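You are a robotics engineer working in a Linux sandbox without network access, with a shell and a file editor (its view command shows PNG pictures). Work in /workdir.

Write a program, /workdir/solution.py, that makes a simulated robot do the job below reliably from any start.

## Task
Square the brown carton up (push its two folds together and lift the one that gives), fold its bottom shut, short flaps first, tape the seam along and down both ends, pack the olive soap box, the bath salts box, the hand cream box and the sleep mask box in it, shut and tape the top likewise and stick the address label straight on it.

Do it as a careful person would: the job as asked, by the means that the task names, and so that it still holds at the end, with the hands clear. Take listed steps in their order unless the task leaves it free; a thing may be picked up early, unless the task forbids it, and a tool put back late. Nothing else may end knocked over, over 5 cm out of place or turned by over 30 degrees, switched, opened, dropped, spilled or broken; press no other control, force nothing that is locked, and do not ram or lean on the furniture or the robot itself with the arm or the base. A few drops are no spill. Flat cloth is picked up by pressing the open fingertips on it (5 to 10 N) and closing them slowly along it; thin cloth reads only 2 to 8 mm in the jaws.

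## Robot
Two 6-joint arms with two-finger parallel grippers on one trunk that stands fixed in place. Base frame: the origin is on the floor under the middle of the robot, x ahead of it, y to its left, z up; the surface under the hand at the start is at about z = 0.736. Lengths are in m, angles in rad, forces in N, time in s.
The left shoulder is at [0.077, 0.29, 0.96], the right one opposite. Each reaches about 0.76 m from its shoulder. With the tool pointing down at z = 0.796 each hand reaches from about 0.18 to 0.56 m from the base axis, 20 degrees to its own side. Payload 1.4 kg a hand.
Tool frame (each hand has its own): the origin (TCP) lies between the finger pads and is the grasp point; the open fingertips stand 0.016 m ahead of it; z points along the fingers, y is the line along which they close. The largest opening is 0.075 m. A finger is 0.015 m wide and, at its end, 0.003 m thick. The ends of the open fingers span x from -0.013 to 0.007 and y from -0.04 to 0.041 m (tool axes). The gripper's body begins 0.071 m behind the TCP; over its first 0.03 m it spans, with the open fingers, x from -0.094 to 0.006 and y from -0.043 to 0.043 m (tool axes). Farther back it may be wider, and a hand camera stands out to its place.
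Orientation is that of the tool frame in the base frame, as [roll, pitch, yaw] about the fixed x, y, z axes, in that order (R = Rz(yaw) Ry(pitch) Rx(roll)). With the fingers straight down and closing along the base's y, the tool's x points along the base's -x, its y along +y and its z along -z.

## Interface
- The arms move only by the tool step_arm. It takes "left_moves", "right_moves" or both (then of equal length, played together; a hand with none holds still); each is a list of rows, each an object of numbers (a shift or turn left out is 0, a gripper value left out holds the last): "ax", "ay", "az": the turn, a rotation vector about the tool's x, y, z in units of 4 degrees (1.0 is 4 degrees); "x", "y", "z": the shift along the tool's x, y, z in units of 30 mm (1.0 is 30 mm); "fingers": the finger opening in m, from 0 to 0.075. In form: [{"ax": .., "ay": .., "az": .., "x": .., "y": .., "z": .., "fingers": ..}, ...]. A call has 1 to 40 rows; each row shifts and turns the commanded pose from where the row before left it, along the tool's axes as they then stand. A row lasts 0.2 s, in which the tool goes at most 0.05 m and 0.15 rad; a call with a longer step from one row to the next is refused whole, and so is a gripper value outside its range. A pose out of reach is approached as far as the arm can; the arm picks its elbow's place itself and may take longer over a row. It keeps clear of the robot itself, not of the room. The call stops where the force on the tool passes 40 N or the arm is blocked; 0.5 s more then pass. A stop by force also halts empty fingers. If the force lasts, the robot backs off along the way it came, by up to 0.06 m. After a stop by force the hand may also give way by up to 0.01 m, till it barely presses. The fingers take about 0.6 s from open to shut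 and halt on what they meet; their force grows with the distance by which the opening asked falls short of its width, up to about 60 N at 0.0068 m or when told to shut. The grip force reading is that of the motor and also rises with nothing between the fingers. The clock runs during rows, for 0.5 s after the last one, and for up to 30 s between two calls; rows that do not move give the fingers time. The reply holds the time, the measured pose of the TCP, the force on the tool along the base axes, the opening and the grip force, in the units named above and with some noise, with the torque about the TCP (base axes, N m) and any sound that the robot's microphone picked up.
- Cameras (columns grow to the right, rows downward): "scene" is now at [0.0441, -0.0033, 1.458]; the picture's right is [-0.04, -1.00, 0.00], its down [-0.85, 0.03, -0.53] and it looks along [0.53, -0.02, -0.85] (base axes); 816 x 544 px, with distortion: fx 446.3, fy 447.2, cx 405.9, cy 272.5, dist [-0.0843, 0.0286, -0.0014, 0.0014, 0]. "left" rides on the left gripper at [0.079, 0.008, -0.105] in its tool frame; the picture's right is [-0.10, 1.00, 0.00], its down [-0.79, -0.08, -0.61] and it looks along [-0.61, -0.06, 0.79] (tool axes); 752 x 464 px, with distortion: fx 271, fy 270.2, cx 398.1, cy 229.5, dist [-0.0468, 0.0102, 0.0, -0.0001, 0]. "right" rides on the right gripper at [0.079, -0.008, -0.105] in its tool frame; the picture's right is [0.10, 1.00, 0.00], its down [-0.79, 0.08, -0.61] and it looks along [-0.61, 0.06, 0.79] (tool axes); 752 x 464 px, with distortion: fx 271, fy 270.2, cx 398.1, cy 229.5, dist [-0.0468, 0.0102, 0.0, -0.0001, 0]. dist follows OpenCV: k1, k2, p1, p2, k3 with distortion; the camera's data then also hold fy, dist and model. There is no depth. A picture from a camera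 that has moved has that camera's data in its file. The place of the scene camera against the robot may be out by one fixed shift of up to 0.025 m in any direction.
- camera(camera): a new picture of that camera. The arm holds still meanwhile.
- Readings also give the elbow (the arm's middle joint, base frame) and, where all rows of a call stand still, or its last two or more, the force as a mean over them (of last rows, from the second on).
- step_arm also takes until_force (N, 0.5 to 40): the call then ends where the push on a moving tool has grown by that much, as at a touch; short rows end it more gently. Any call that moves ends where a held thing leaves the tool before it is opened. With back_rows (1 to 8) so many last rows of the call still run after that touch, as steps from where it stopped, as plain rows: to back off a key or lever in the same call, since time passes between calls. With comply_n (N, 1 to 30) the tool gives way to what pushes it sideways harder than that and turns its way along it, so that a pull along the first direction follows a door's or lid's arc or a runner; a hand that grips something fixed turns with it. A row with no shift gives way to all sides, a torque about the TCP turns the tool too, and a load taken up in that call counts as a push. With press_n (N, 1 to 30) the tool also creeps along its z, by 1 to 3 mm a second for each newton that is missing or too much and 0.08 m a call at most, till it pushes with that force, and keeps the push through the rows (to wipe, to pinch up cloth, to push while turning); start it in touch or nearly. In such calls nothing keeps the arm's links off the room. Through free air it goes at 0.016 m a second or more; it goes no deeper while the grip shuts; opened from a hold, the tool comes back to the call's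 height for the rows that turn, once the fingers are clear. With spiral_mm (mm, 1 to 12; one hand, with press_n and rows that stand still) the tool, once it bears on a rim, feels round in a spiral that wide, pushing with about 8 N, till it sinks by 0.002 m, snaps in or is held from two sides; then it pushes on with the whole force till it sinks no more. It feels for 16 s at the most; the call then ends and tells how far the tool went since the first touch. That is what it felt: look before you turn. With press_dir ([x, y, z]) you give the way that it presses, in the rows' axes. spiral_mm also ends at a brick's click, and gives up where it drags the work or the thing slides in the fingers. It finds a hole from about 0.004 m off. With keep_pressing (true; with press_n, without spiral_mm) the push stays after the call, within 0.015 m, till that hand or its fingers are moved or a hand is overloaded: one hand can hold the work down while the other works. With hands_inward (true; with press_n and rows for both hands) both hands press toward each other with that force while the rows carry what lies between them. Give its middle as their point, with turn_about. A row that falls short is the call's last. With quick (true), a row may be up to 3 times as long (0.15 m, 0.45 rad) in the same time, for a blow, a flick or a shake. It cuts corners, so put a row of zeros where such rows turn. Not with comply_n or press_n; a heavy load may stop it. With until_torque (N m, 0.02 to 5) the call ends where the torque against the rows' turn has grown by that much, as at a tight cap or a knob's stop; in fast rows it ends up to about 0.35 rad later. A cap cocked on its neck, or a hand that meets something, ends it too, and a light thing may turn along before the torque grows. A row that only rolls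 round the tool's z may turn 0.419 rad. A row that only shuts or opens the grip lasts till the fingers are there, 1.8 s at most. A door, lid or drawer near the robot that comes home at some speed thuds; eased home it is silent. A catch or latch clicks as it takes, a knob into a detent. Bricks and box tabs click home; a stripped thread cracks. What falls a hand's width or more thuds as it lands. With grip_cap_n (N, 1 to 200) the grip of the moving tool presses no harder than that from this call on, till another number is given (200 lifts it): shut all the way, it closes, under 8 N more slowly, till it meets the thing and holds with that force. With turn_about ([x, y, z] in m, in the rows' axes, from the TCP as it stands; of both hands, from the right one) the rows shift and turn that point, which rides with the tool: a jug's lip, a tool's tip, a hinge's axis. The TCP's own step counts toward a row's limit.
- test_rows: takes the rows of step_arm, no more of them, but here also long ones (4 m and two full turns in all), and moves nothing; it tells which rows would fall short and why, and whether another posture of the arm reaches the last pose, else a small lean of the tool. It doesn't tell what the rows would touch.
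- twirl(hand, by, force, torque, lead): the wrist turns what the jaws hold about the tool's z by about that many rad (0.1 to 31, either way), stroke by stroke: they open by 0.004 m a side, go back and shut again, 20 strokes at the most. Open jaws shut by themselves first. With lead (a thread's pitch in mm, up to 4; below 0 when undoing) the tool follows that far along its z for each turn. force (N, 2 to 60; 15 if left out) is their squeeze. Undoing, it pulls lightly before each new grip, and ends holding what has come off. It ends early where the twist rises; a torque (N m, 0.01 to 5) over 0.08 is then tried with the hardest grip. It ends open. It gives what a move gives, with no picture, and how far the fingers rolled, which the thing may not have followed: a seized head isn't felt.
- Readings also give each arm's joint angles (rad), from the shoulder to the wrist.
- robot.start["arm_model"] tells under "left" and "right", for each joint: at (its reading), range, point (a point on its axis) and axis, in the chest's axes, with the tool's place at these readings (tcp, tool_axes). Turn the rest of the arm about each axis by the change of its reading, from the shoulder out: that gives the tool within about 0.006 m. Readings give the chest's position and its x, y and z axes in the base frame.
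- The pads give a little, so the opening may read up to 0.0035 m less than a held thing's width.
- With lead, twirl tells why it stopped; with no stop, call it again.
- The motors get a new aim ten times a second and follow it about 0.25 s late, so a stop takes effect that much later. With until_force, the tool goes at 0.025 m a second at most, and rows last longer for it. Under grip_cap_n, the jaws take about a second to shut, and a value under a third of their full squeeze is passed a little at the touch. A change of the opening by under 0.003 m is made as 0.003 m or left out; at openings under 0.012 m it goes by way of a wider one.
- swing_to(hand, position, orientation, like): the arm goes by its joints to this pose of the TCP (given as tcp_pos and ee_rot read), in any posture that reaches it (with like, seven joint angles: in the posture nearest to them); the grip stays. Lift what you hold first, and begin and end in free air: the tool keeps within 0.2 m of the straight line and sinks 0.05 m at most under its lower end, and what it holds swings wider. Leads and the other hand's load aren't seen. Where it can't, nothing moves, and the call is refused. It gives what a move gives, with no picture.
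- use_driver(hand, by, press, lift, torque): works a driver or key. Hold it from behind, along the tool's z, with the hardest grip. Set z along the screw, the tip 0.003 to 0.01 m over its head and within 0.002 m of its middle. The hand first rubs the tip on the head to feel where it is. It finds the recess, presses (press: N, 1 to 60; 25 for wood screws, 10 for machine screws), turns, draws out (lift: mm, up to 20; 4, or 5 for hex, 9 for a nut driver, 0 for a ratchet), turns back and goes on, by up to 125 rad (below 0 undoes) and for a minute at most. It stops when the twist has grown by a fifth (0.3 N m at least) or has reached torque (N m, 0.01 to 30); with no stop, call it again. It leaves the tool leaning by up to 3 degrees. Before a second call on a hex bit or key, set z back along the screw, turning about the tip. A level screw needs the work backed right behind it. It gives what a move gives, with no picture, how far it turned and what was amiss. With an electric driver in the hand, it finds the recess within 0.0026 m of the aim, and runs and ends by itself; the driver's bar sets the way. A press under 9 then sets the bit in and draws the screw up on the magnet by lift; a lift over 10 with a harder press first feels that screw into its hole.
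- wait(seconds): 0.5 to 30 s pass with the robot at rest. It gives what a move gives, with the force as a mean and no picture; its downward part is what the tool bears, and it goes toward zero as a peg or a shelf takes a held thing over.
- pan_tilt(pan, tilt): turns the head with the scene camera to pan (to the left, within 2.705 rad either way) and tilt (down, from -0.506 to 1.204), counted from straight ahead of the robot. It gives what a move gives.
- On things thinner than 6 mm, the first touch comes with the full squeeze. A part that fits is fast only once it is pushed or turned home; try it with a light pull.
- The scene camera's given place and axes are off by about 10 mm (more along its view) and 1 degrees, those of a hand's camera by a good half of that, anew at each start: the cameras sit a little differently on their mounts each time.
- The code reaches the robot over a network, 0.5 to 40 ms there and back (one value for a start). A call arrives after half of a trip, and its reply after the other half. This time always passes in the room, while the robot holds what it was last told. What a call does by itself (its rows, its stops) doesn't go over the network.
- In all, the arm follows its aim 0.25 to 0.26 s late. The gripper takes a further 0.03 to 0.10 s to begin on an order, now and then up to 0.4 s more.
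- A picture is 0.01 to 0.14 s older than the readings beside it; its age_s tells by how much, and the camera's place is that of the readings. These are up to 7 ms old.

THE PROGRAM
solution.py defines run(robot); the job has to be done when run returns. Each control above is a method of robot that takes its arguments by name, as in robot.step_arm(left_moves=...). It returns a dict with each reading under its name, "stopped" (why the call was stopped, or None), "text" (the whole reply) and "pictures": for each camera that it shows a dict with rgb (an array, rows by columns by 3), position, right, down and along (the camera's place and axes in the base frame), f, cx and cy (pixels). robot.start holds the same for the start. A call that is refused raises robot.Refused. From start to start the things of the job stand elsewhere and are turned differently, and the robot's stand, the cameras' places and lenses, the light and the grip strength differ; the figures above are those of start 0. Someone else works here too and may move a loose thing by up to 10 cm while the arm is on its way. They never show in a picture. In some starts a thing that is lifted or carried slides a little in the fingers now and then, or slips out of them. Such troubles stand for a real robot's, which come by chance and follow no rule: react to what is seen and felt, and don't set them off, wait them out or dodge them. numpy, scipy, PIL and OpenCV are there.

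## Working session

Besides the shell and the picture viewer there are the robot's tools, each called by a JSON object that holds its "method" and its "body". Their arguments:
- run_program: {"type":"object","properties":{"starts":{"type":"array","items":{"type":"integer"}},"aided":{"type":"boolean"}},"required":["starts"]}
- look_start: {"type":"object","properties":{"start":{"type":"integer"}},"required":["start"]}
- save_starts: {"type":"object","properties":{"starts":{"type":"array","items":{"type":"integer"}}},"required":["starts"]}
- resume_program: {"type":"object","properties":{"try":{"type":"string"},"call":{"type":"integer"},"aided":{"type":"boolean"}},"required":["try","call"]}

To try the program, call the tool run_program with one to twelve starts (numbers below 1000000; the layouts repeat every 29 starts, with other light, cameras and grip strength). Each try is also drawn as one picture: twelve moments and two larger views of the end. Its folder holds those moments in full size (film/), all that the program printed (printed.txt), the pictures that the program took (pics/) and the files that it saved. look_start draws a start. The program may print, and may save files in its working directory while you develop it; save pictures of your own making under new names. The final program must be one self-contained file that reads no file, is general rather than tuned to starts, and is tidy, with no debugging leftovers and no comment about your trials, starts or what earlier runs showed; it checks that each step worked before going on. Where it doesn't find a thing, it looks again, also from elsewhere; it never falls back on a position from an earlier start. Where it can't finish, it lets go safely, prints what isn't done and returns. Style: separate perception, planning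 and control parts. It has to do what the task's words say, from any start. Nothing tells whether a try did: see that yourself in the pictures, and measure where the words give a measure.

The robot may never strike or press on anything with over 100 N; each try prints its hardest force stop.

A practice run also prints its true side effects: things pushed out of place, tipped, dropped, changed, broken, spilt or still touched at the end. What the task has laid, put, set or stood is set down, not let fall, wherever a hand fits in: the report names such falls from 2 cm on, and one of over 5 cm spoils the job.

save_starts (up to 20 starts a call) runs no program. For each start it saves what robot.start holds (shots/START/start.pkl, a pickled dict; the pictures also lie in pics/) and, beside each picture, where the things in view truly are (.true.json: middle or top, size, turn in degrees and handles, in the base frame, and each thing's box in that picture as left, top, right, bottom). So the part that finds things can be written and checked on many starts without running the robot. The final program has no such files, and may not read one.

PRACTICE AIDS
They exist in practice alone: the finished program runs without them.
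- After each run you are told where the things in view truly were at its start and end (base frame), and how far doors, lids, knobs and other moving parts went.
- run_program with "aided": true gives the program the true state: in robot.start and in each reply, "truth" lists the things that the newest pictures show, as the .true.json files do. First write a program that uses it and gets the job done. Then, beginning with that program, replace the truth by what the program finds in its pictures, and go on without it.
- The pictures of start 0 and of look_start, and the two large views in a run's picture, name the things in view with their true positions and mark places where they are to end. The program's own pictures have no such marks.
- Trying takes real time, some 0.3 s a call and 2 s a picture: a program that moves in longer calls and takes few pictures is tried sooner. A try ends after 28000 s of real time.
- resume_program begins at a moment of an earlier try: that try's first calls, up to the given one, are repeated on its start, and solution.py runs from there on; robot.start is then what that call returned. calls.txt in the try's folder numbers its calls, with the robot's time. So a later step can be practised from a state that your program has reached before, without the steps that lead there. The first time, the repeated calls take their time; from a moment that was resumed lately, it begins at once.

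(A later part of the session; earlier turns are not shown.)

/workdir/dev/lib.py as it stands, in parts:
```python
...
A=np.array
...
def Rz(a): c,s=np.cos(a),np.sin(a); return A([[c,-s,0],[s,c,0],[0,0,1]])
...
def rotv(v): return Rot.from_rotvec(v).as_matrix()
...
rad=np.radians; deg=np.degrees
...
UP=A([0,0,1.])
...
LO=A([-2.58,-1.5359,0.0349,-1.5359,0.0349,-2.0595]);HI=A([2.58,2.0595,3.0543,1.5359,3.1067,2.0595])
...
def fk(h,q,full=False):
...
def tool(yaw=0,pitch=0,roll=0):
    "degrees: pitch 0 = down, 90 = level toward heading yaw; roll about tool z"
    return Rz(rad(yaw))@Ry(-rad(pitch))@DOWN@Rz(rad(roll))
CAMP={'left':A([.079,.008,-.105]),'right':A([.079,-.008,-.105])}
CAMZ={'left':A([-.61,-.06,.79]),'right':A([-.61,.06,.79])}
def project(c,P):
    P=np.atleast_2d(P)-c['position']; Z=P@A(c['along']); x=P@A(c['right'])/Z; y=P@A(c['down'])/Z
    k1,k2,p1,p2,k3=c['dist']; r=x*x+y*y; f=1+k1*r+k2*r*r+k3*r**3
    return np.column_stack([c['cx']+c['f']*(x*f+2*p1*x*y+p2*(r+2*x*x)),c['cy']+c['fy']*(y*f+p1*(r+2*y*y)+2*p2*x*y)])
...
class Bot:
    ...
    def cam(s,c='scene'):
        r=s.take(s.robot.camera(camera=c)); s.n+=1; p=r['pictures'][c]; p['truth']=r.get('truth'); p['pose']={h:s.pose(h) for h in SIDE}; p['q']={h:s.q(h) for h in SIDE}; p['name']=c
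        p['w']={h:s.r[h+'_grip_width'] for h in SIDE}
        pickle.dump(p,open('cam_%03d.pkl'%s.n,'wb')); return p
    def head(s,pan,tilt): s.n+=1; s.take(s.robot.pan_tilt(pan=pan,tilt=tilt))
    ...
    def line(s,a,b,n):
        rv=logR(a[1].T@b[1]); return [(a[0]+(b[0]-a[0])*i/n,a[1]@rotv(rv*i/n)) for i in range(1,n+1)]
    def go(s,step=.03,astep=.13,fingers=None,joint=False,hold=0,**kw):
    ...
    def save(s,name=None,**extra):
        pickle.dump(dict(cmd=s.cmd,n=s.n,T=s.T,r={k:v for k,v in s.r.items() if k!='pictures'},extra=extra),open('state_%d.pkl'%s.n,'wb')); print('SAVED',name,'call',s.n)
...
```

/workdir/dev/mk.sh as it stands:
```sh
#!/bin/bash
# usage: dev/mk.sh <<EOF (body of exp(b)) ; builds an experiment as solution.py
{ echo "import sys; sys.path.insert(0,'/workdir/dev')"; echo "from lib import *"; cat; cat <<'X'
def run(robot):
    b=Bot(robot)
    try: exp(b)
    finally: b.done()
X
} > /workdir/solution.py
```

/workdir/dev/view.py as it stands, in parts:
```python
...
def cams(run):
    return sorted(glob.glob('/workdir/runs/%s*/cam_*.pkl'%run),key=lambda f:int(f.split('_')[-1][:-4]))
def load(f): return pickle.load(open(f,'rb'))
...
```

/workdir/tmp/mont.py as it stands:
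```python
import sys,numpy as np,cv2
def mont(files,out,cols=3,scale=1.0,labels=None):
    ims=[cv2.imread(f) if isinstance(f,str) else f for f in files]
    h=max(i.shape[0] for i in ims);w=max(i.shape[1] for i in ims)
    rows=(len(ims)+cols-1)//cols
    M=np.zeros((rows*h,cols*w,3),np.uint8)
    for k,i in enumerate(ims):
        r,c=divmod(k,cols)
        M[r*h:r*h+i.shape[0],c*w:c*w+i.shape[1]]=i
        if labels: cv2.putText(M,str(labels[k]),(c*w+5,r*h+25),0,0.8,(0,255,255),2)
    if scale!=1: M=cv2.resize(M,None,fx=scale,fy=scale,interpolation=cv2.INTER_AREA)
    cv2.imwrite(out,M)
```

View /workdir/tmp/m0.png

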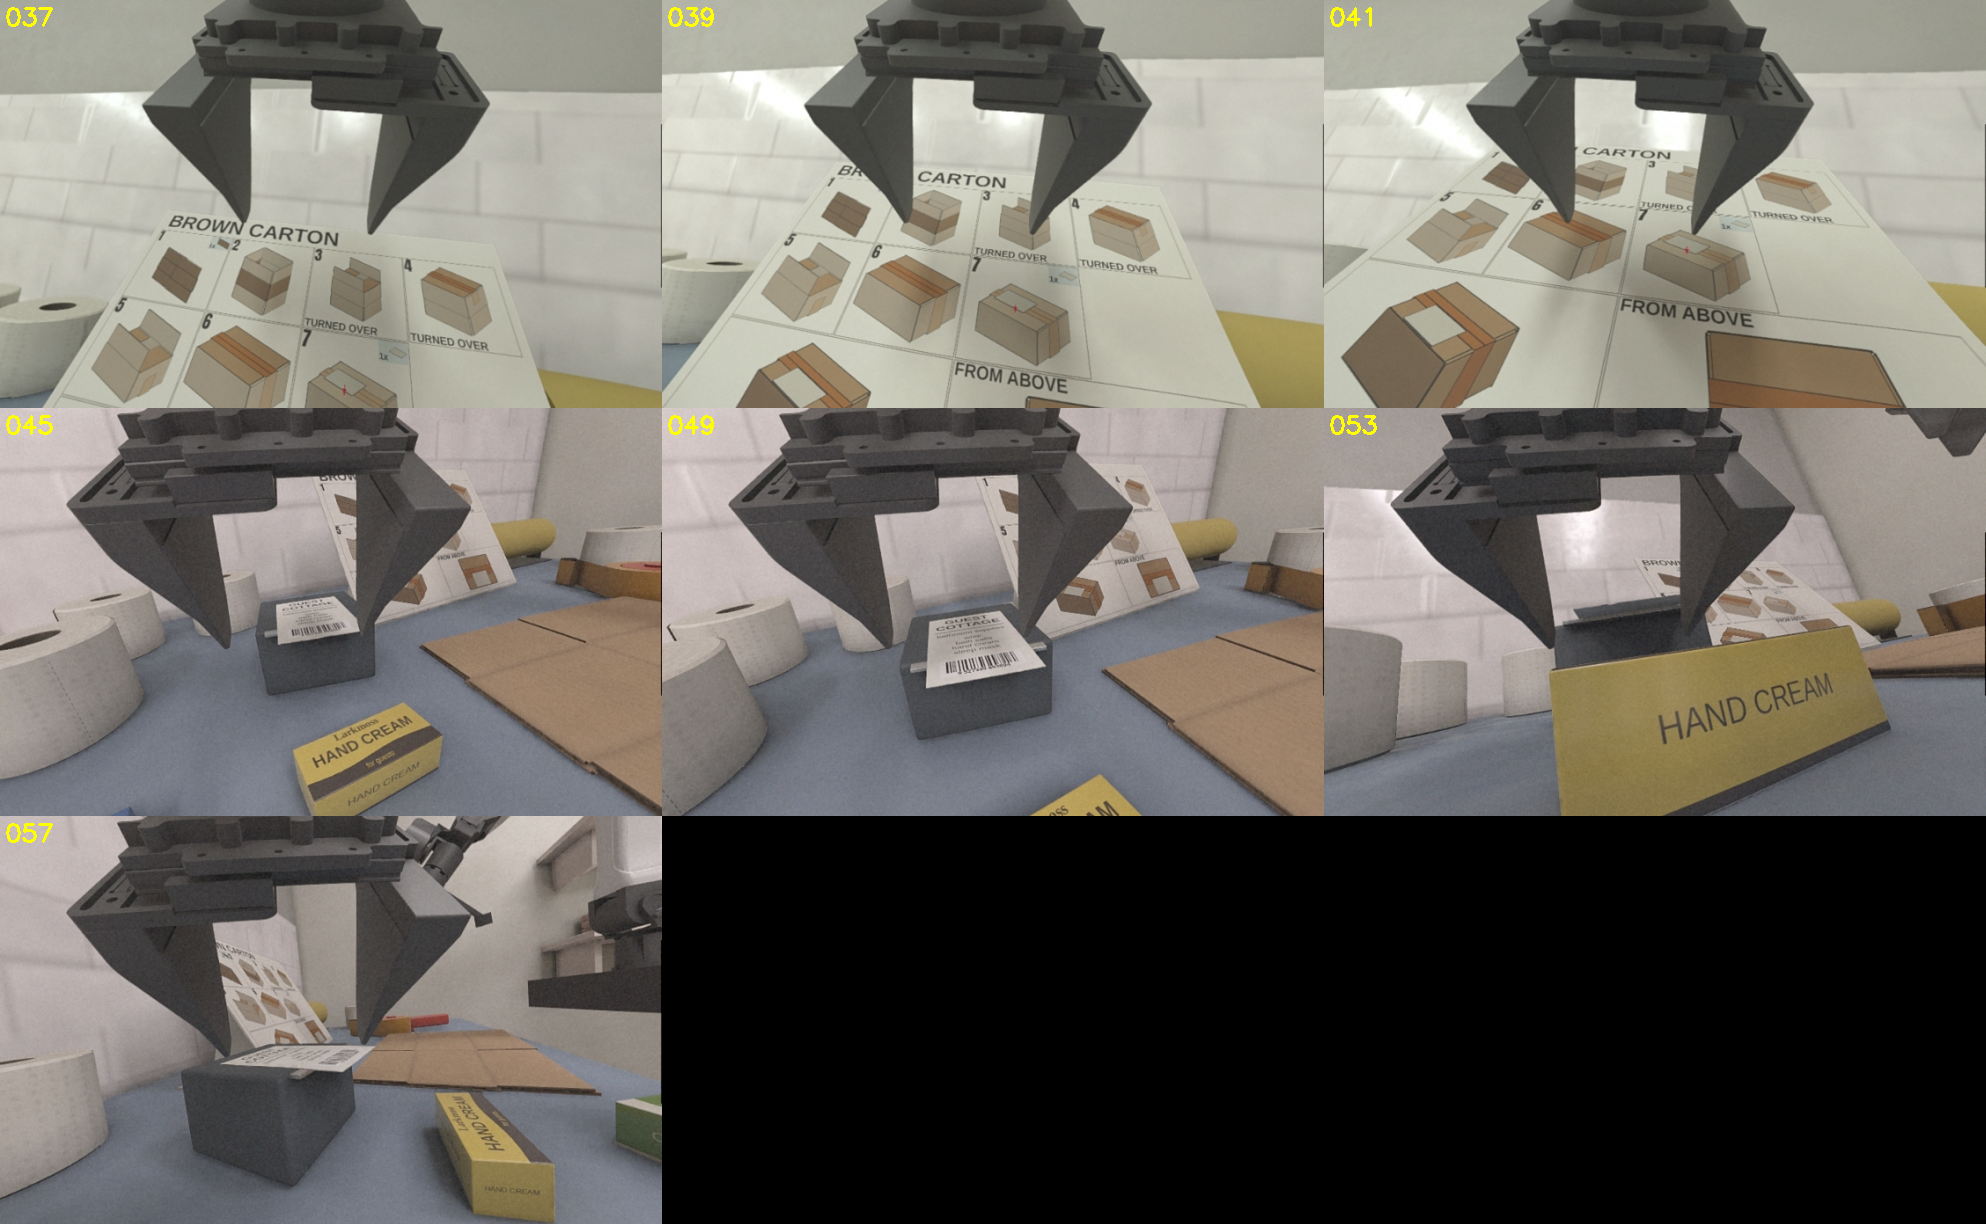

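```bash
cd /workdir; cat > tmp/t.py <<'E'
import sys;sys.path.insert(0,'dev')
from lib import *
from view import *
def ortho(c,O,U,V,w,h,res):
    u,v=np.meshgrid(np.arange(w)*res,np.arange(h)*res)
    P=A(O)+u.reshape(-1,1)*A(U)+v.reshape(-1,1)*A(V)
    uv=project(c,P).reshape(h,w,2).astype(np.float32)
    return cv2.remap(c['rgb'][:,:,::-1].copy(),uv[...,0],uv[...,1],cv2.INTER_CUBIC)
fs=cams('005')
c=load(fs[9]);a=rad(28)
i1=ortho(c,[.765+.07,-.07,.869+.135],[0,-1,0],[-np.sin(a),0,-np.cos(a)],900,620,.0005)
ims=[i1]
G=A([.449,-.53,0]);U=Rz(rad(14))@[1,0,0];V=Rz(rad(14))@[0,-1,0]
for k,z in [(0,.79),(5,.79),(7,.79)]:
    c=load(fs[k]);im=ortho(c,G+[0,0,z]-U*.225-V*.155,U,V,900,620,.0005);im=(255*(im/255.)**.6).astype(np.uint8)
    for x in range(50,900,100): cv2.line(im,(x,0),(x,620),(0,255,255),1)
    for x in range(10,620,100): cv2.line(im,(0,x),(900,x),(0,255,255),1)
    ims.append(im)
mont(ims,'tmp/m0.png',2)
E
python3 tmp/t.py
```

```text
(no output)
```

View /workdir/tmp/m0.png

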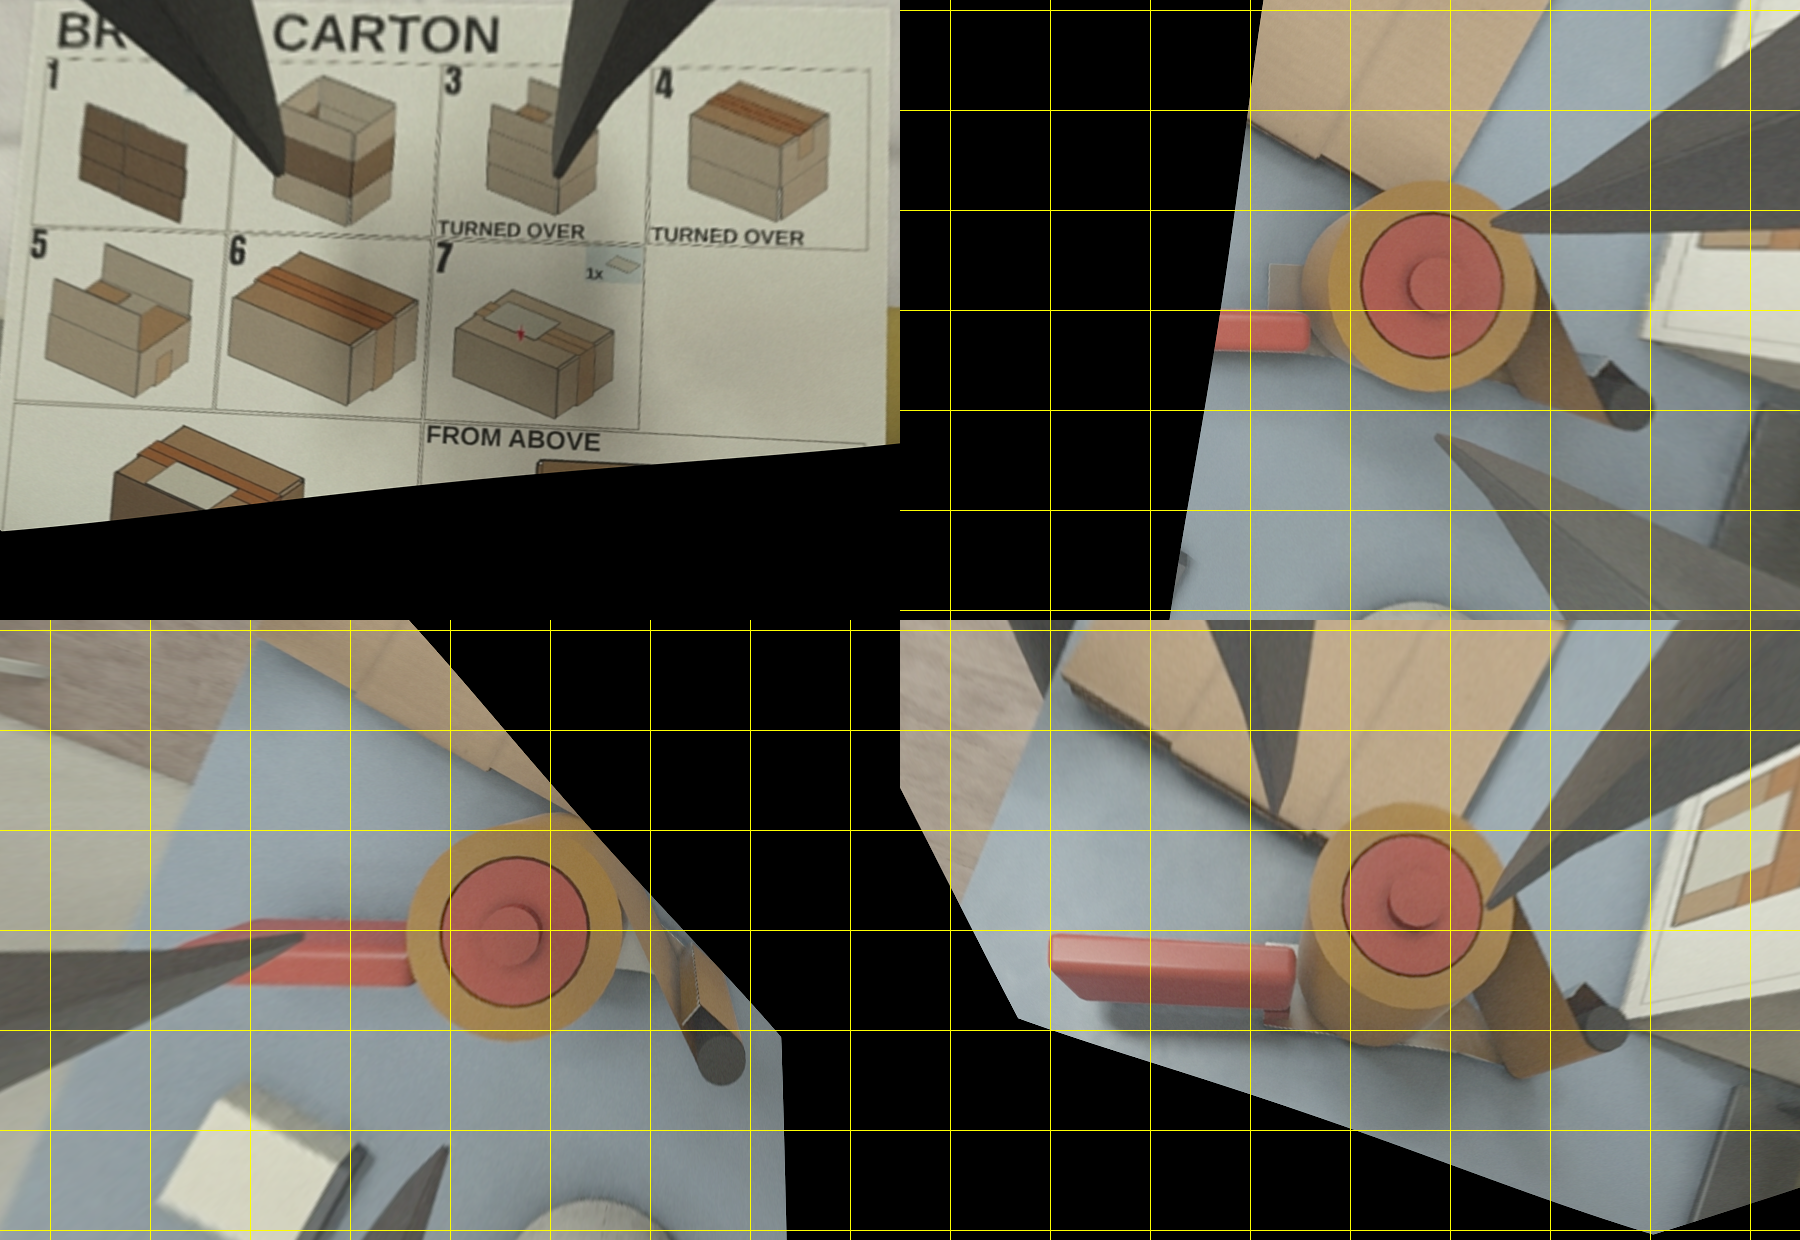

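```bash
cd /workdir; cat >> dev/lib.py <<'E'
def carton_state(b,cam=True):
    if cam: T={t['name']:t for t in b.cam()['truth']}
    else: T={t['name']:t for t in b.r['truth']}
    c=T.get('brown carton',{})
    s=' '.join('%s=%g'%(''.join(w[0] for w in k.split()[2:]),v['now']) for k,v in sorted(T.items()) if 'now' in v)
    print('   CARTON',c.get('centre'),c.get('yaw'),c.get('tilt'),s)
    return T
E
dev/mk.sh <<'E'
def exp(b):
    c=b.T['brown carton']; z0=c['foot_top_z'][0]; yaw=c['yaw']
    d=Rz(rad(yaw))@[1,0,0]; e=np.cross(UP,d)
    C0=A(c['centre']);C0[2]=z0
    Af=C0-.11*d; Cf=Af+.38*d
    RL=rotv(e*rad(-25))@tool(yaw+90); RR=rotv(e*rad(25))@tool(yaw+90)
    print(RL[:,2],RR[:,2])
    tip=A([0,0,.016])
    L=lambda p:(p-RL@tip,RL); R=lambda p:(p-RR@tip,RR)
    b.go(left=L(Af-.025*d+.08*UP),right=R(Cf+.025*d+.08*UP),fingers={'left':0,'right':0})
    for z in [.02,.01,0,-.01,-.02,-.03]:
        b.go(left=L(Af-.025*d+z*UP),right=R(Cf+.025*d+z*UP),hold=2)
    b.cam('left');b.cam('right');carton_state(b)
    b.go(left=L(Af-.025*d-.008*UP),right=R(Cf+.025*d-.005*UP),hold=2)
    b.save()
    for k in range(8):
        x=.01-.01*k
        b.go(left=L(Af-x*d-.008*UP),right=R(Cf+x*d-.002*UP),hold=2,step=.005)
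        carton_state(b,k%2)
E
```

```text
(no output)
```

{"method": "run_program", "body": {"starts": [0], "aided": true}}

```text
start 0: the program ran to its end; ended at 21 s after 23 calls; force stops 0; side effects: supply carton left is still touched; supply carton right is still touched; picture: runs/006_start0/film.png
truly, at the start (base frame, m): brown carton middle [0.432, -0.17, 0.738], turned -104.0 degrees; olive soap box middle [0.35, 0.076, 0.752], turned 108.0 degrees; brown carton inside top [0.389, -0.159, 0.82], turned -104.0 degrees; bath salts box middle [0.347, 0.195, 0.757], turned -50.0 degrees; hand cream box middle [0.48, 0.068, 0.752], turned -93.0 degrees; sleep mask box middle [0.474, 0.229, 0.75], turned -176.0 degrees; address label middle [0.607, 0.041, 0.811], turned -107.0 degrees; brown carton left bottom flap middle [0.355, -0.119, 0.745], turned to 0.0 degrees (shut 90.0, open 0.0); brown carton front bottom flap middle [0.343, -0.148, 0.738], turned to 0.0 degrees (shut 90.0, open 0.0); brown carton left wall middle [0.439, -0.14, 0.745], turned to 2.0 degrees (shut 90.0, open 0.0); brown carton back bottom flap middle [0.305, -0.303, 0.747], turned to 0.0 degrees (shut 90.0, open 0.0); brown carton back wall middle [0.394, -0.325, 0.747], turned to 178.0 degrees (shut 90.0, open 0.0); brown carton left top flap middle [0.524, -0.161, 0.745], turned to 0.0 degrees (shut 90.0, open 0.0); brown carton front top flap middle [0.521, -0.192, 0.738], turned to 0.0 degrees (shut 90.0, open 0.0); brown carton back top flap middle [0.482, -0.347, 0.747], turned to 0.0 degrees (shut 90.0, open 0.0); twine spool middle [0.457, 0.327, 0.778], turned -95.0 degrees
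truly, at the end (base frame, m): brown carton middle [0.435, -0.145, 0.738], turned -103.0 degrees; olive soap box middle [0.35, 0.076, 0.752], turned 108.0 degrees; brown carton inside top [0.392, -0.135, 0.82], turned -103.0 degrees; bath salts box middle [0.347, 0.195, 0.757], turned -50.0 degrees; hand cream box middle [0.48, 0.068, 0.752], turned -93.0 degrees; sleep mask box middle [0.474, 0.229, 0.75], turned -176.0 degrees; address label middle [0.607, 0.041, 0.811], turned -107.0 degrees; brown carton left wall middle [0.442, -0.116, 0.744], turned to 2.0 degrees (shut 90.0, open 0.0); brown carton right wall middle [0.392, -0.331, 0.741], turned to 2.0 degrees (shut 90.0, open 0.0); brown carton left top flap middle [0.527, -0.136, 0.744], turned to 0.0 degrees (shut 90.0, open 0.0); brown carton left bottom flap middle [0.357, -0.096, 0.744], turned to 0.0 degrees (shut 90.0, open 0.0); brown carton back wall middle [0.399, -0.301, 0.747], turned to 178.0 degrees (shut 90.0, open 0.0); brown carton right bottom flap middle [0.307, -0.311, 0.741], turned to -0.0 degrees (shut 90.0, open 0.0); brown carton front top flap middle [0.524, -0.166, 0.738], turned to 0.0 degrees (shut 90.0, open 0.0); brown carton front bottom flap middle [0.347, -0.125, 0.738], turned to 0.0 degrees (shut 90.0, open 0.0); red tape gun middle [0.453, -0.528, 0.765], turned 12.0 degrees
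truly, parts that move: brown carton left bottom flap turns from 90 (shut) to 0 (open) degrees: 0 at the start, 0 to 0 on the way, 0 at the end; brown carton front bottom flap turns from 90 (shut) to 0 (open) degrees: 0 at the start, 0 to 0 on the way, 0 at the end; brown carton left wall turns from 90 (shut) to 0 (open) degrees: 2 at the start, 2 to 2 on the way, 2 at the end; brown carton back bottom flap turns from 90 (shut) to 0 (open) degrees: 0 at the start, 0 to 0 on the way, 0 at the end; brown carton back wall turns from 90 (shut) to 0 (open) degrees: 178 at the start, 178 to 178 on the way, 178 at the end; brown carton left top flap turns from 90 (shut) to 0 (open) degrees: 0 at the start, 0 to 0 on the way, 0 at the end; brown carton front top flap turns from 90 (shut) to 0 (open) degrees: 0 at the start, 0 to 0 on the way, 0 at the end; brown carton back top flap turns from 90 (shut) to 0 (open) degrees: 0 at the start, 0 to 0 on the way, 0 at the end
9.3] w0.0 | r p[ 0.3707 -0.4372  0.7514] e[ 3.2 -8.4  2.9] a[-0.9 -0.9  0.3] F[ 1.7 -2.9  3. ] w0.0 
   CARTON [0.431, -0.169, 0.738] -103.0 0 bbf=0 btf=0 bw=178 lbf=0 ltf=0 lw=2 rbf=-0 rw=2
  !! margin left -9 None
#16 t=16.7 l p[ 0.4718 -0.0511  0.7669] e[16.4 25.  24.4] a[ 0.9 -2.   2.5] F[-2.6  5.7  9.7] w0.0 | r p[ 0.3708 -0.4328  0.7509] e[  0.9 -13.7   2.4] a[-0.8 -0.5  0.1] F[-0.4 -3.6  3.8] w0.0 ["left hand out of reach, approached as far as the arm can: row 1 (row 1: the arm can't take that pose from this posture; short by 0.007 m and 0.0 rad)"]
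   CARTON [0.433, -0.165, 0.738] -104.0 0 bbf=0 btf=0 bw=178 lbf=0 ltf=0 lw=2 rbf=-0 rw=2
  !! margin left -9 None
#18 t=18.1 l p[ 0.4717 -0.0533  0.7658] e[18.7 32.5 23.3] a[ 1.2 -2.1  3.2] F[-1.2  8.3 12.5] w0.0 | r p[ 0.3726 -0.4275  0.7513] e[  0.3 -18.1   2.8] a[-1.2 -0.7  0.4] F[ 1.2 -4.3  3. ] w0.0 ["left hand out of reach, approached as far as the arm can: row 4 (row 4: the arm can't take that pose from this posture; short by 0.005 m and 0.017 rad)"]
   CARTON [0.433, -0.159, 0.738] -104.0 0 bbf=0 btf=0 bw=178 lbf=0 ltf=0 lw=2 rbf=-0 rw=2
  !! margin left -9 None
#19 t=19.2 l p[ 0.4797 -0.0597  0.7764] e[29.1 35.8 33.9] a[ 0.1 -4.5  3.7] F[-1.4  8.6 13.1] w0.0 | r p[ 0.3732 -0.4255  0.7509] e[ -1.5 -25.8   2.4] a[-1.4 -0.9 -0. ] F[ 0.7 -5.9  3.8] w0.0 ["left hand out of reach, approached as far as the arm can: row 3 (row 3: the arm can't take that pose from this posture; short by 0.005 m and 0.017 rad)"]
   CARTON [0.434, -0.158, 0.738] -103.0 0 btf=0 bw=178 ftf=0 lbf=0 ltf=0 lw=2 rbf=-0 rw=2
  !! margin left -9 None
#21 t=20.5 l p[ 0.4745 -0.057   0.7663] e[26.3 48.2 23.8] a[ 1.5 -3.1  4.3] F[ 0.3 10.3 13.2] w0.0 | r p[ 0.3756 -0.4158  0.7506] e[ -1.5 -25.8   2.1] a[-1.1 -0.7 -0.3] F[-0.9 -6.5  4.1] w0.0 ["left hand out of reach, approached as far as the arm can: row 4 (row 4: the arm can't take that pose from this posture; short by 0.006 m and 0.0 rad)"]
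   CARTON [0.435, -0.148, 0.738] -103.0 0 btf=0 bw=178 ftf=0 lbf=0 ltf=0 lw=2 rbf=-0 rw=2
  !! margin left -9 None
#22 t=21.4 l p[ 0.4683 -0.0695  0.7644] e[22.6 45.4 21.9] a[ 0.1 -3.7  1.8] F[ 3.8  6.3 10.8] w0.0 | r p[ 0.3769 -0.413   0.7505] e[ -2.7 -32.7   2. ] a[-1.3 -0.7 -0.2] F[-0.3 -7.4  6.2] w0.0 ["left hand out of reach, approached as far as the arm can: row 2 (row 2: the arm can't take that pose from this posture; short by 0.005 m and 0.0 rad)"]
   CARTON [0.435, -0.145, 0.738] -103.0 0 bw=178 fbf=0 ftf=0 lbf=0 ltf=0 lw=2 rbf=-0 rw=2
```

```bash
cd /workdir; head -30 runs/006_start0/printed.txt | cut -c1-260; python3 dev/view.py 006 -c 3 -z 0.8 -s 0:6 --flip
```

```text
[-0.1022 -0.4101 -0.9063] [ 0.1022  0.4101 -0.9063]
  !! margin left -9 None
#1 t=3.0 l p[ 0.4655 -0.0289  0.8364] e[-0.8  3.5  5.9] a[ 0.5 -0.8  0.6] F[-2.6  1.9  0.8] w0.0 | r p[ 0.3584 -0.4628  0.8317] e[-0.6 -0.   1.2] a[-0.8  0.1 -0.3] F[-3.5  3.4  0.1] w0.0 ["left hand out of reach, approached as far as the arm can: row 11 (row 1
#2 t=4.5 l p[ 0.4665 -0.0336  0.7744] e[ 0.2 -1.2  3.9] a[-0.1 -0.1 -0. ] F[-3.7  2.6  1.9] w0.0 | r p[ 0.3627 -0.4646  0.7747] e[ 3.7 -1.8  4.2] a[-0.2 -0.3  0.2] F[-0.5 -0.4  0.5] w0.0 
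#3 t=5.6 l p[ 0.4666 -0.0334  0.7737] e[ 0.3 -1.  13.2] a[-0.1 -0.2 -0. ] F[-1.2  0.8  6. ] w0.0 | r p[ 0.3618 -0.4637  0.7643] e[ 2.8 -0.9  3.8] a[-0.2 -0.2  0.2] F[0.5 0.7 0.5] w0.0 
#4 t=6.7 l p[ 0.4666 -0.0339  0.7731] e[ 0.3 -1.5 22.6] a[-0.2 -0.2 -0. ] F[ 0.  -0.1  8.9] w0.0 | r p[ 0.3613 -0.4637  0.7537] e[ 2.3 -0.9  3.2] a[-0.2 -0.2  0.2] F[ 1.  -0.1  0.7] w0.0 
#5 t=7.8 l p[ 0.4666 -0.034   0.7719] e[ 0.3 -1.6 31.4] a[-0.2 -0.2 -0. ] F[-1.9  1.2 10.5] w0.0 | r p[ 0.3619 -0.4643  0.7517] e[ 2.9 -1.5 11.2] a[-0.3 -0.3  0.2] F[-2.8  1.   5.4] w0.0 
#6 t=8.9 l p[ 0.4665 -0.0344  0.771 ] e[ 0.2 -2.  40.5] a[-0.3 -0.2 -0. ] F[-2.7  0.7 13. ] w0.0 | r p[ 0.364  -0.4635  0.7505] e[ 5.  -0.7 20. ] a[ 0.1 -1.2  0.3] F[-5.2  1.4  9.3] w0.0 
#7 t=10.1 l p[ 0.4677 -0.0356  0.7698] e[ 1.4 -3.2 49.3] a[-0.6 -0.7 -0. ] F[-9.8  4.7 16.6] w0.0 | r p[ 0.3676 -0.4631  0.7494] e[ 8.6 -0.3 28.9] a[ 0.7 -1.9  0.1] F[-5.5  2.4 14.7] w0.0 
   CARTON [0.432, -0.17, 0.738] -104.0 0 btf=0 bw=178 fbf=0 lbf=0 ltf=0 lw=2 rbf=-0 rw=2
#11 t=11.2 l p[ 0.4679 -0.0355  0.7713] e[ 1.6 -3.1 28.8] a[-0.6 -0.7 -0. ] F[-0.5  0.4  9.7] w0.0 | r p[ 0.3666 -0.4624  0.7511] e[7.6 0.4 5.6] a[ 1.  -1.8  0.1] F[-1.   0.4  5.2] w0.0 
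SAVED None call 11
#12 t=12.9 l p[ 0.4708 -0.0414  0.7719] e[ 8.1  5.6 29.4] a[-0.5 -1.   1. ] F[-4.3  6.2  9.5] w0.0 | r p[ 0.3672 -0.46    0.7515] e[  4.6 -11.8   3. ] a[-0.7 -1.5 -0.1] F[ 0.7 -4.9  2.9] w0.0 
   CARTON [0.432, -0.17, 0.738] -104.0 0 btf=0 bw=178 fbf=0 lbf=0 ltf=0 lw=2 rbf=-0 rw=2
  !! margin left -9 None
#13 t=14.5 l p[ 0.4737 -0.0449  0.771 ] e[13.5 11.8 28.5] a[ 0.1 -1.5  2. ] F[-1.7  4.4  8.8] w0.0 | r p[ 0.3695 -0.4536  0.7516] e[  4.5 -15.1   3.1] a[-1.7 -1.1  0.1] F[ 0.9 -5.   2.5] w0.0 
   CARTON [0.432, -0.17, 0.738] -104.0 0 bbf=0 btf=0 bw=178 lbf=0 ltf=0 lw=2 rbf=-0 rw=2
  !! margin left -9 None
#15 t=16.0 l p[ 0.47   -0.0499  0.7647] e[12.2 16.5 22.2] a[ 1.1 -1.6  2.5] F[-2.9  4.8  9.3] w0.0 | r p[ 0.3707 -0.4372  0.7514] e[ 3.2 -8.4  2.9] a[-0.9 -0.9  0.3] F[ 1.7 -2.9  3. ] w0.0 
   CARTON [0.431, -0.169, 0.738] -103.0 0 bbf=0 btf=0 bw=178 lbf=0 ltf=0 lw=2 rbf=-0 rw=2
  !! margin left -9 None
#16 t=16.7 l p[ 0.4718 -0.0511  0.7669] e[16.4 25.  24.4] a[ 0.9 -2.   2.5] F[-2.6  5.7  9.7] w0.0 | r p[ 0.3708 -0.4328  0.7509] e[  0.9 -13.7   2.4] a[-0.8 -0.5  0.1] F[-0.4 -3.6  3.8] w0.0 ["left hand out of reach, approached as far as the arm can: row 1 (r
   CARTON [0.433, -0.165, 0.738] -104.0 0 bbf=0 btf=0 bw=178 lbf=0 ltf=0 lw=2 rbf=-0 rw=2
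  !! margin left -9 None
#18 t=18.1 l p[ 0.4717 -0.0533  0.7658] e[18.7 32.5 23.3] a[ 1.2 -2.1  3.2] F[-1.2  8.3 12.5] w0.0 | r p[ 0.3726 -0.4275  0.7513] e[  0.3 -18.1   2.8] a[-1.2 -0.7  0.4] F[ 1.2 -4.3  3. ] w0.0 ["left hand out of reach, approached as far as the arm can: row 4 (r
   CARTON [0.433, -0.159, 0.738] -104.0 0 bbf=0 btf=0 bw=178 lbf=0 ltf=0 lw=2 rbf=-0 rw=2
  !! margin left -9 None
#19 t=19.2 l p[ 0.4797 -0.0597  0.7764] e[29.1 35.8 33.9] a[ 0.1 -4.5  3.7] F[-1.4  8.6 13.1] w0.0 | r p[ 0.3732 -0.4255  0.7509] e[ -1.5 -25.8   2.4] a[-1.4 -0.9 -0. ] F[ 0.7 -5.9  3.8] w0.0 ["left hand out of reach, approached as far as the arm can: row 3 (r
   CARTON [0.434, -0.158, 0.738] -103.0 0 btf=0 bw=178 ftf=0 lbf=0 ltf=0 lw=2 rbf=-0 rw=2
  !! margin left -9 None
```

View /workdir/tmp/m0.png

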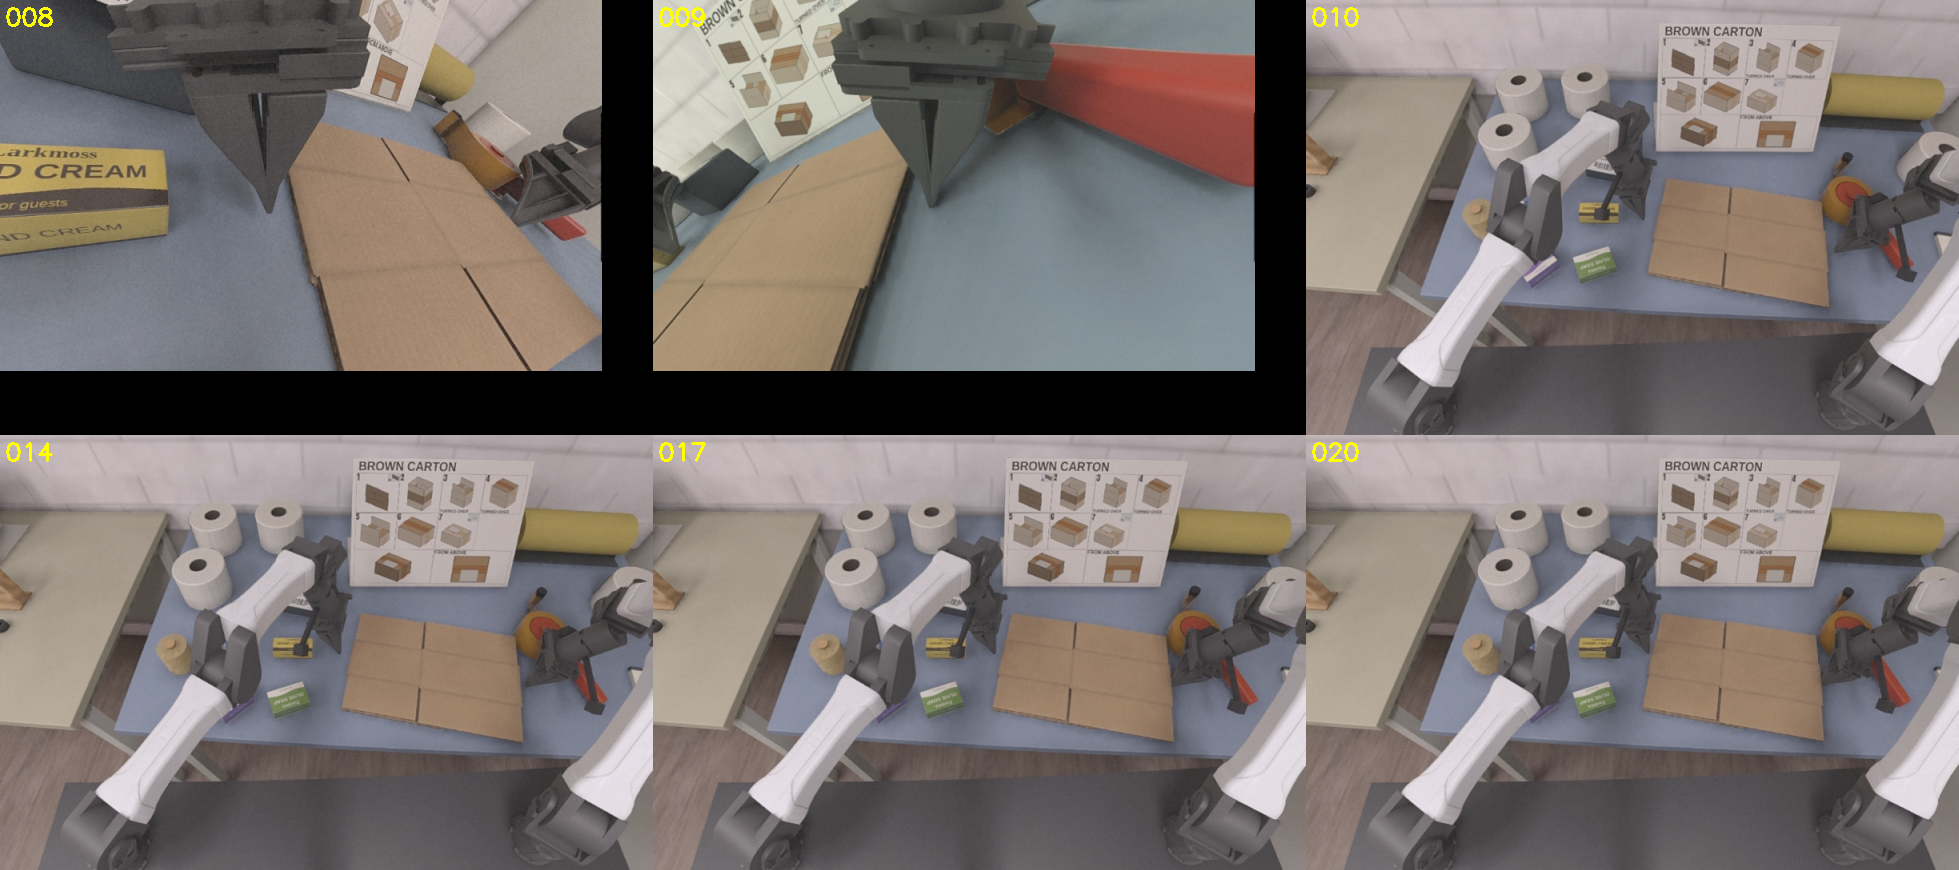

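```bash
cd /workdir
dev/mk.sh <<'E'
def exp(b):
    c=b.T['brown carton inside']; 
    yaw=c['yaw']; d=Rz(rad(yaw))@[1,0,0]; e=np.cross(UP,d)
    C=A(c['top'])+e*.043+d*.08; C[2]=.745
    rng=np.random.default_rng(1)
    park={'left':([.22,.45,1.0],tool(20,10)),'right':([.2,-.58,1.0],tool(-30,10))}
    b.go(**park,fingers={'left':0,'right':0},joint=True,quiet=True)
    for pan,tilt in [(-.4,1.0),(0,1.0),(-.8,1.0),(-.4,.7),(-.4,1.2)]:
        b.head(pan,tilt); b.cam()
    for h in ['right','left']:
        Q=[]
        while len(Q)<24:
            q=LO+(HI-LO)*rng.random(6); q[0]=rng.uniform(-.8,1.2); q[1]=rng.uniform(-.5,1.3)
            p,R=fk(h,q)
            if min((q-LO).min(),(HI-q).min())<.1 or not(.9<p[2]<1.1 and .2<p[0]<.55 and -.6<p[1]<.3): continue
            cp=p+R@CAMP[h]
            if cp[2]<.88 or R[2,2]>.1: continue
            v=R.T@(C-cp); z=CAMZ[h]; dn=A([-.79,0,-.61])
            if v@z<.1: continue
            if abs(v[1]/(v@z))>.5 or not -.45<(v@dn)/(v@z)<-.05 or np.linalg.norm(v)>.55 or np.linalg.norm(v)<.27: continue
            Q.append(q)
        q0=b.q(h)
        while Q:
            k=int(np.argmin([np.abs(q-q0).sum() for q in Q])); q0=Q.pop(k)
            b.go(**{h:fk(h,q0)},joint=True,quiet=True,step=.04); b.cam(h)
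        b.go(**{h:park[h]},joint=True,quiet=True)
E
cat > tmp/t.py <<'E'
import sys,time;sys.path.insert(0,'dev')
from lib import *
t=time.time()
for i in range(2000): fk('left',np.random.rand(6))
print(time.time()-t)
E
python3 tmp/t.py
```

```text
0.06840324401855469
```

{"method": "run_program", "body": {"starts": [0,14,7], "aided": true}}

```text
start 0: the program ran to its end; ended at 112 s after 109 calls; force stops 0; side effects: none; picture: runs/007_start0/film.png
truly, at the start (base frame, m): brown carton middle [0.432, -0.17, 0.738], turned -104.0 degrees; olive soap box middle [0.35, 0.076, 0.752], turned 108.0 degrees; brown carton inside top [0.389, -0.159, 0.82], turned -104.0 degrees; bath salts box middle [0.347, 0.195, 0.757], turned -50.0 degrees; hand cream box middle [0.48, 0.068, 0.752], turned -93.0 degrees; sleep mask box middle [0.474, 0.229, 0.75], turned -176.0 degrees; address label middle [0.607, 0.041, 0.811], turned -107.0 degrees; brown carton left bottom flap middle [0.355, -0.119, 0.745], turned to 0.0 degrees (shut 90.0, open 0.0); brown carton front bottom flap middle [0.343, -0.148, 0.738], turned to 0.0 degrees (shut 90.0, open 0.0); brown carton left wall middle [0.439, -0.14, 0.745], turned to 2.0 degrees (shut 90.0, open 0.0); brown carton back bottom flap middle [0.305, -0.303, 0.747], turned to 0.0 degrees (shut 90.0, open 0.0); brown carton back wall middle [0.394, -0.325, 0.747], turned to 178.0 degrees (shut 90.0, open 0.0); brown carton left top flap middle [0.524, -0.161, 0.745], turned to 0.0 degrees (shut 90.0, open 0.0); brown carton front top flap middle [0.521, -0.192, 0.738], turned to 0.0 degrees (shut 90.0, open 0.0); brown carton back top flap middle [0.482, -0.347, 0.747], turned to 0.0 degrees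 (shut 90.0, open 0.0); twine spool middle [0.457, 0.327, 0.778], turned -95.0 degrees
truly, at the end (base frame, m): brown carton middle [0.432, -0.17, 0.738], turned -104.0 degrees; olive soap box middle [0.35, 0.076, 0.752], turned 108.0 degrees; brown carton inside top [0.389, -0.159, 0.82], turned -104.0 degrees; hand cream box middle [0.48, 0.068, 0.752], turned -93.0 degrees; sleep mask box middle [0.474, 0.229, 0.75], turned -176.0 degrees; address label middle [0.607, 0.041, 0.811], turned -107.0 degrees; brown carton front bottom flap middle [0.343, -0.148, 0.738], turned to 0.0 degrees (shut 90.0, open 0.0); brown carton left bottom flap middle [0.355, -0.119, 0.745], turned to 0.0 degrees (shut 90.0, open 0.0); brown carton left wall middle [0.439, -0.14, 0.745], turned to 2.0 degrees (shut 90.0, open 0.0); brown carton back bottom flap middle [0.305, -0.303, 0.747], turned to 0.0 degrees (shut 90.0, open 0.0); brown carton right bottom flap middle [0.302, -0.333, 0.741], turned to -0.0 degrees (shut 90.0, open 0.0); brown carton back wall middle [0.394, -0.325, 0.747], turned to 178.0 degrees (shut 90.0, open 0.0); brown carton right wall middle [0.386, -0.354, 0.741], turned to 2.0 degrees (shut 90.0, open 0.0); brown carton left top flap middle [0.524, -0.161, 0.745], turned to 0.0 degrees (shut 90.0, open 0.0); brown carton front top flap middle [0.521, -0.192, 0.738], turned to 0.0 degrees (shut 90.0, open 0.0); brown carton back top flap middle [0.482, -0.347, 0.747], turned to 0.0 degrees (shut 90.0, open 0.0)
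truly, parts that move: brown carton left bottom flap turns from 90 (shut) to 0 (open) degrees: 0 at the start, 0 to 0 on the way, 0 at the end; brown carton front bottom flap turns from 90 (shut) to 0 (open) degrees: 0 at the start, 0 to 0 on the way, 0 at the end; brown carton left wall turns from 90 (shut) to 0 (open) degrees: 2 at the start, 2 to 2 on the way, 2 at the end; brown carton back bottom flap turns from 90 (shut) to 0 (open) degrees: 0 at the start, 0 to 0 on the way, 0 at the end; brown carton back wall turns from 90 (shut) to 0 (open) degrees: 178 at the start, 178 to 178 on the way, 178 at the end; brown carton left top flap turns from 90 (shut) to 0 (open) degrees: 0 at the start, 0 to 0 on the way, 0 at the end; brown carton front top flap turns from 90 (shut) to 0 (open) degrees: 0 at the start, 0 to 0 on the way, 0 at the end; brown carton back top flap turns from 90 (shut) to 0 (open) degrees: 0 at the start, 0 to 0 on the way, 0 at the end
#105 t=110.3 l p[ 0.2908 -0.1565  0.9089] e[ -33.4 -188.7    7.8] a[-82.9  70.1  21.9] F[-0.8 -3.1  0.4] w0.0 ["left hand out of reach, approached as far as the arm can: row 6 (row 6: the arm would meet the robot's body; short by 0.007 m and 0.087 rad)"]
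#107 t=111.0 l p[ 0.2908 -0.1566  0.9089] e[-126.1 -251.3   -9.8] a[-99.9 120.1  38.1] F[-0.9 -2.   2.3] w0.0 ["left hand out of reach, approached as far as the arm can: row 1 (row 1: the arm would meet the robot's body; short by 0.014 m and 0.122 rad)"]
#109 t=111.8 l p[ 0.2946 -0.1545  0.9085] e[  74.6 -604.5  -91.5] a[-61.5 -45.7  -5.1] F[-0.8 -3.   1.2] w0.0 ["left hand out of reach, approached as far as the arm can: row 1 (row 1: the arm would meet the robot's body; short by 0.022 m and 0.07 rad)"]

start 14: the simulator could not run this start; take another

start 7: the program ran to its end; ended at 121 s after 109 calls; force stops 0; side effects: none; picture: runs/007_start7/film.png
truly, at the start (base frame, m): brown carton middle [0.39, -0.135, 0.744], turned -87.0 degrees; olive soap box middle [0.34, 0.112, 0.756], turned 162.0 degrees; brown carton inside top [0.345, -0.138, 0.826], turned -87.0 degrees; bath salts box middle [0.647, 0.137, 0.761], turned -68.0 degrees; hand cream box middle [0.493, 0.272, 0.756], turned 65.0 degrees; sleep mask box middle [0.347, 0.201, 0.754], turned -9.0 degrees; address label middle [0.444, 0.111, 0.817], turned -92.0 degrees; brown carton left bottom flap middle [0.301, -0.11, 0.751], turned to 0.0 degrees (shut 90.0, open 0.0); brown carton left wall middle [0.388, -0.105, 0.751], turned to 2.0 degrees (shut 90.0, open 0.0); brown carton front bottom flap middle [0.299, -0.14, 0.744], turned to 0.0 degrees (shut 90.0, open 0.0); label feeder middle [0.47, 0.11, 0.78], turned -92.0 degrees; twine spool middle [0.428, 0.365, 0.784], turned -88.0 degrees; brown carton left top flap middle [0.476, -0.101, 0.751], turned to 0.0 degrees (shut 90.0, open 0.0); brown carton front top flap middle [0.481, -0.131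, 0.744], turned to 0.0 degrees (shut 90.0, open 0.0); brown carton back bottom flap middle [0.306, -0.3, 0.754], turned to 0.0 degrees (shut 90.0, open 0.0); brown carton back wall middle [0.398, -0.295, 0.754], turned to 178.0 degrees (shut 90.0, open 0.0)
truly, at the end (base frame, m): brown carton middle [0.39, -0.135, 0.744], turned -87.0 degrees; olive soap box middle [0.34, 0.112, 0.756], turned 162.0 degrees; brown carton inside top [0.345, -0.138, 0.826], turned -87.0 degrees; bath salts box middle [0.647, 0.137, 0.761], turned -68.0 degrees; hand cream box middle [0.493, 0.272, 0.756], turned 65.0 degrees; sleep mask box middle [0.347, 0.201, 0.754], turned -9.0 degrees; address label middle [0.444, 0.111, 0.817], turned -92.0 degrees; twine spool middle [0.428, 0.365, 0.784], turned -88.0 degrees; brown carton right bottom flap middle [0.312, -0.329, 0.747], turned to -0.0 degrees (shut 90.0, open 0.0); note pad middle [0.453, -0.704, 0.748], turned -96.0 degrees; brown carton back bottom flap middle [0.306, -0.3, 0.754], turned to 0.0 degrees (shut 90.0, open 0.0); brown carton right wall middle [0.399, -0.325, 0.747], turned to 2.0 degrees (shut 90.0, open 0.0); brown carton back wall middle [0.398, -0.295, 0.754], turned to 178.0 degrees (shut 90.0, open 0.0); red tape gun middle [0.541, -0.466, 0.771], turned 28.0 degrees
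truly, parts that move: brown carton left bottom flap turns from 90 (shut) to 0 (open) degrees: 0 at the start, 0 to 0 on the way, 0 at the end; brown carton left wall turns from 90 (shut) to 0 (open) degrees: 2 at the start, 2 to 2 on the way, 2 at the end; brown carton front bottom flap turns from 90 (shut) to 0 (open) degrees: 0 at the start, 0 to 0 on the way, 0 at the end; brown carton left top flap turns from 90 (shut) to 0 (open) degrees: 0 at the start, 0 to 0 on the way, 0 at the end; brown carton front top flap turns from 90 (shut) to 0 (open) degrees: 0 at the start, 0 to 0 on the way, 0 at the end; brown carton back bottom flap turns from 90 (shut) to 0 (open) degrees: 0 at the start, 0 to 0 on the way, 0 at the end; brown carton back wall turns from 90 (shut) to 0 (open) degrees: 178 at the start, 178 to 178 on the way, 178 at the end; brown carton back top flap turns from 90 (shut) to 0 (open) degrees: 0 at the start, 0 to 0 on the way, 0 at the end
```

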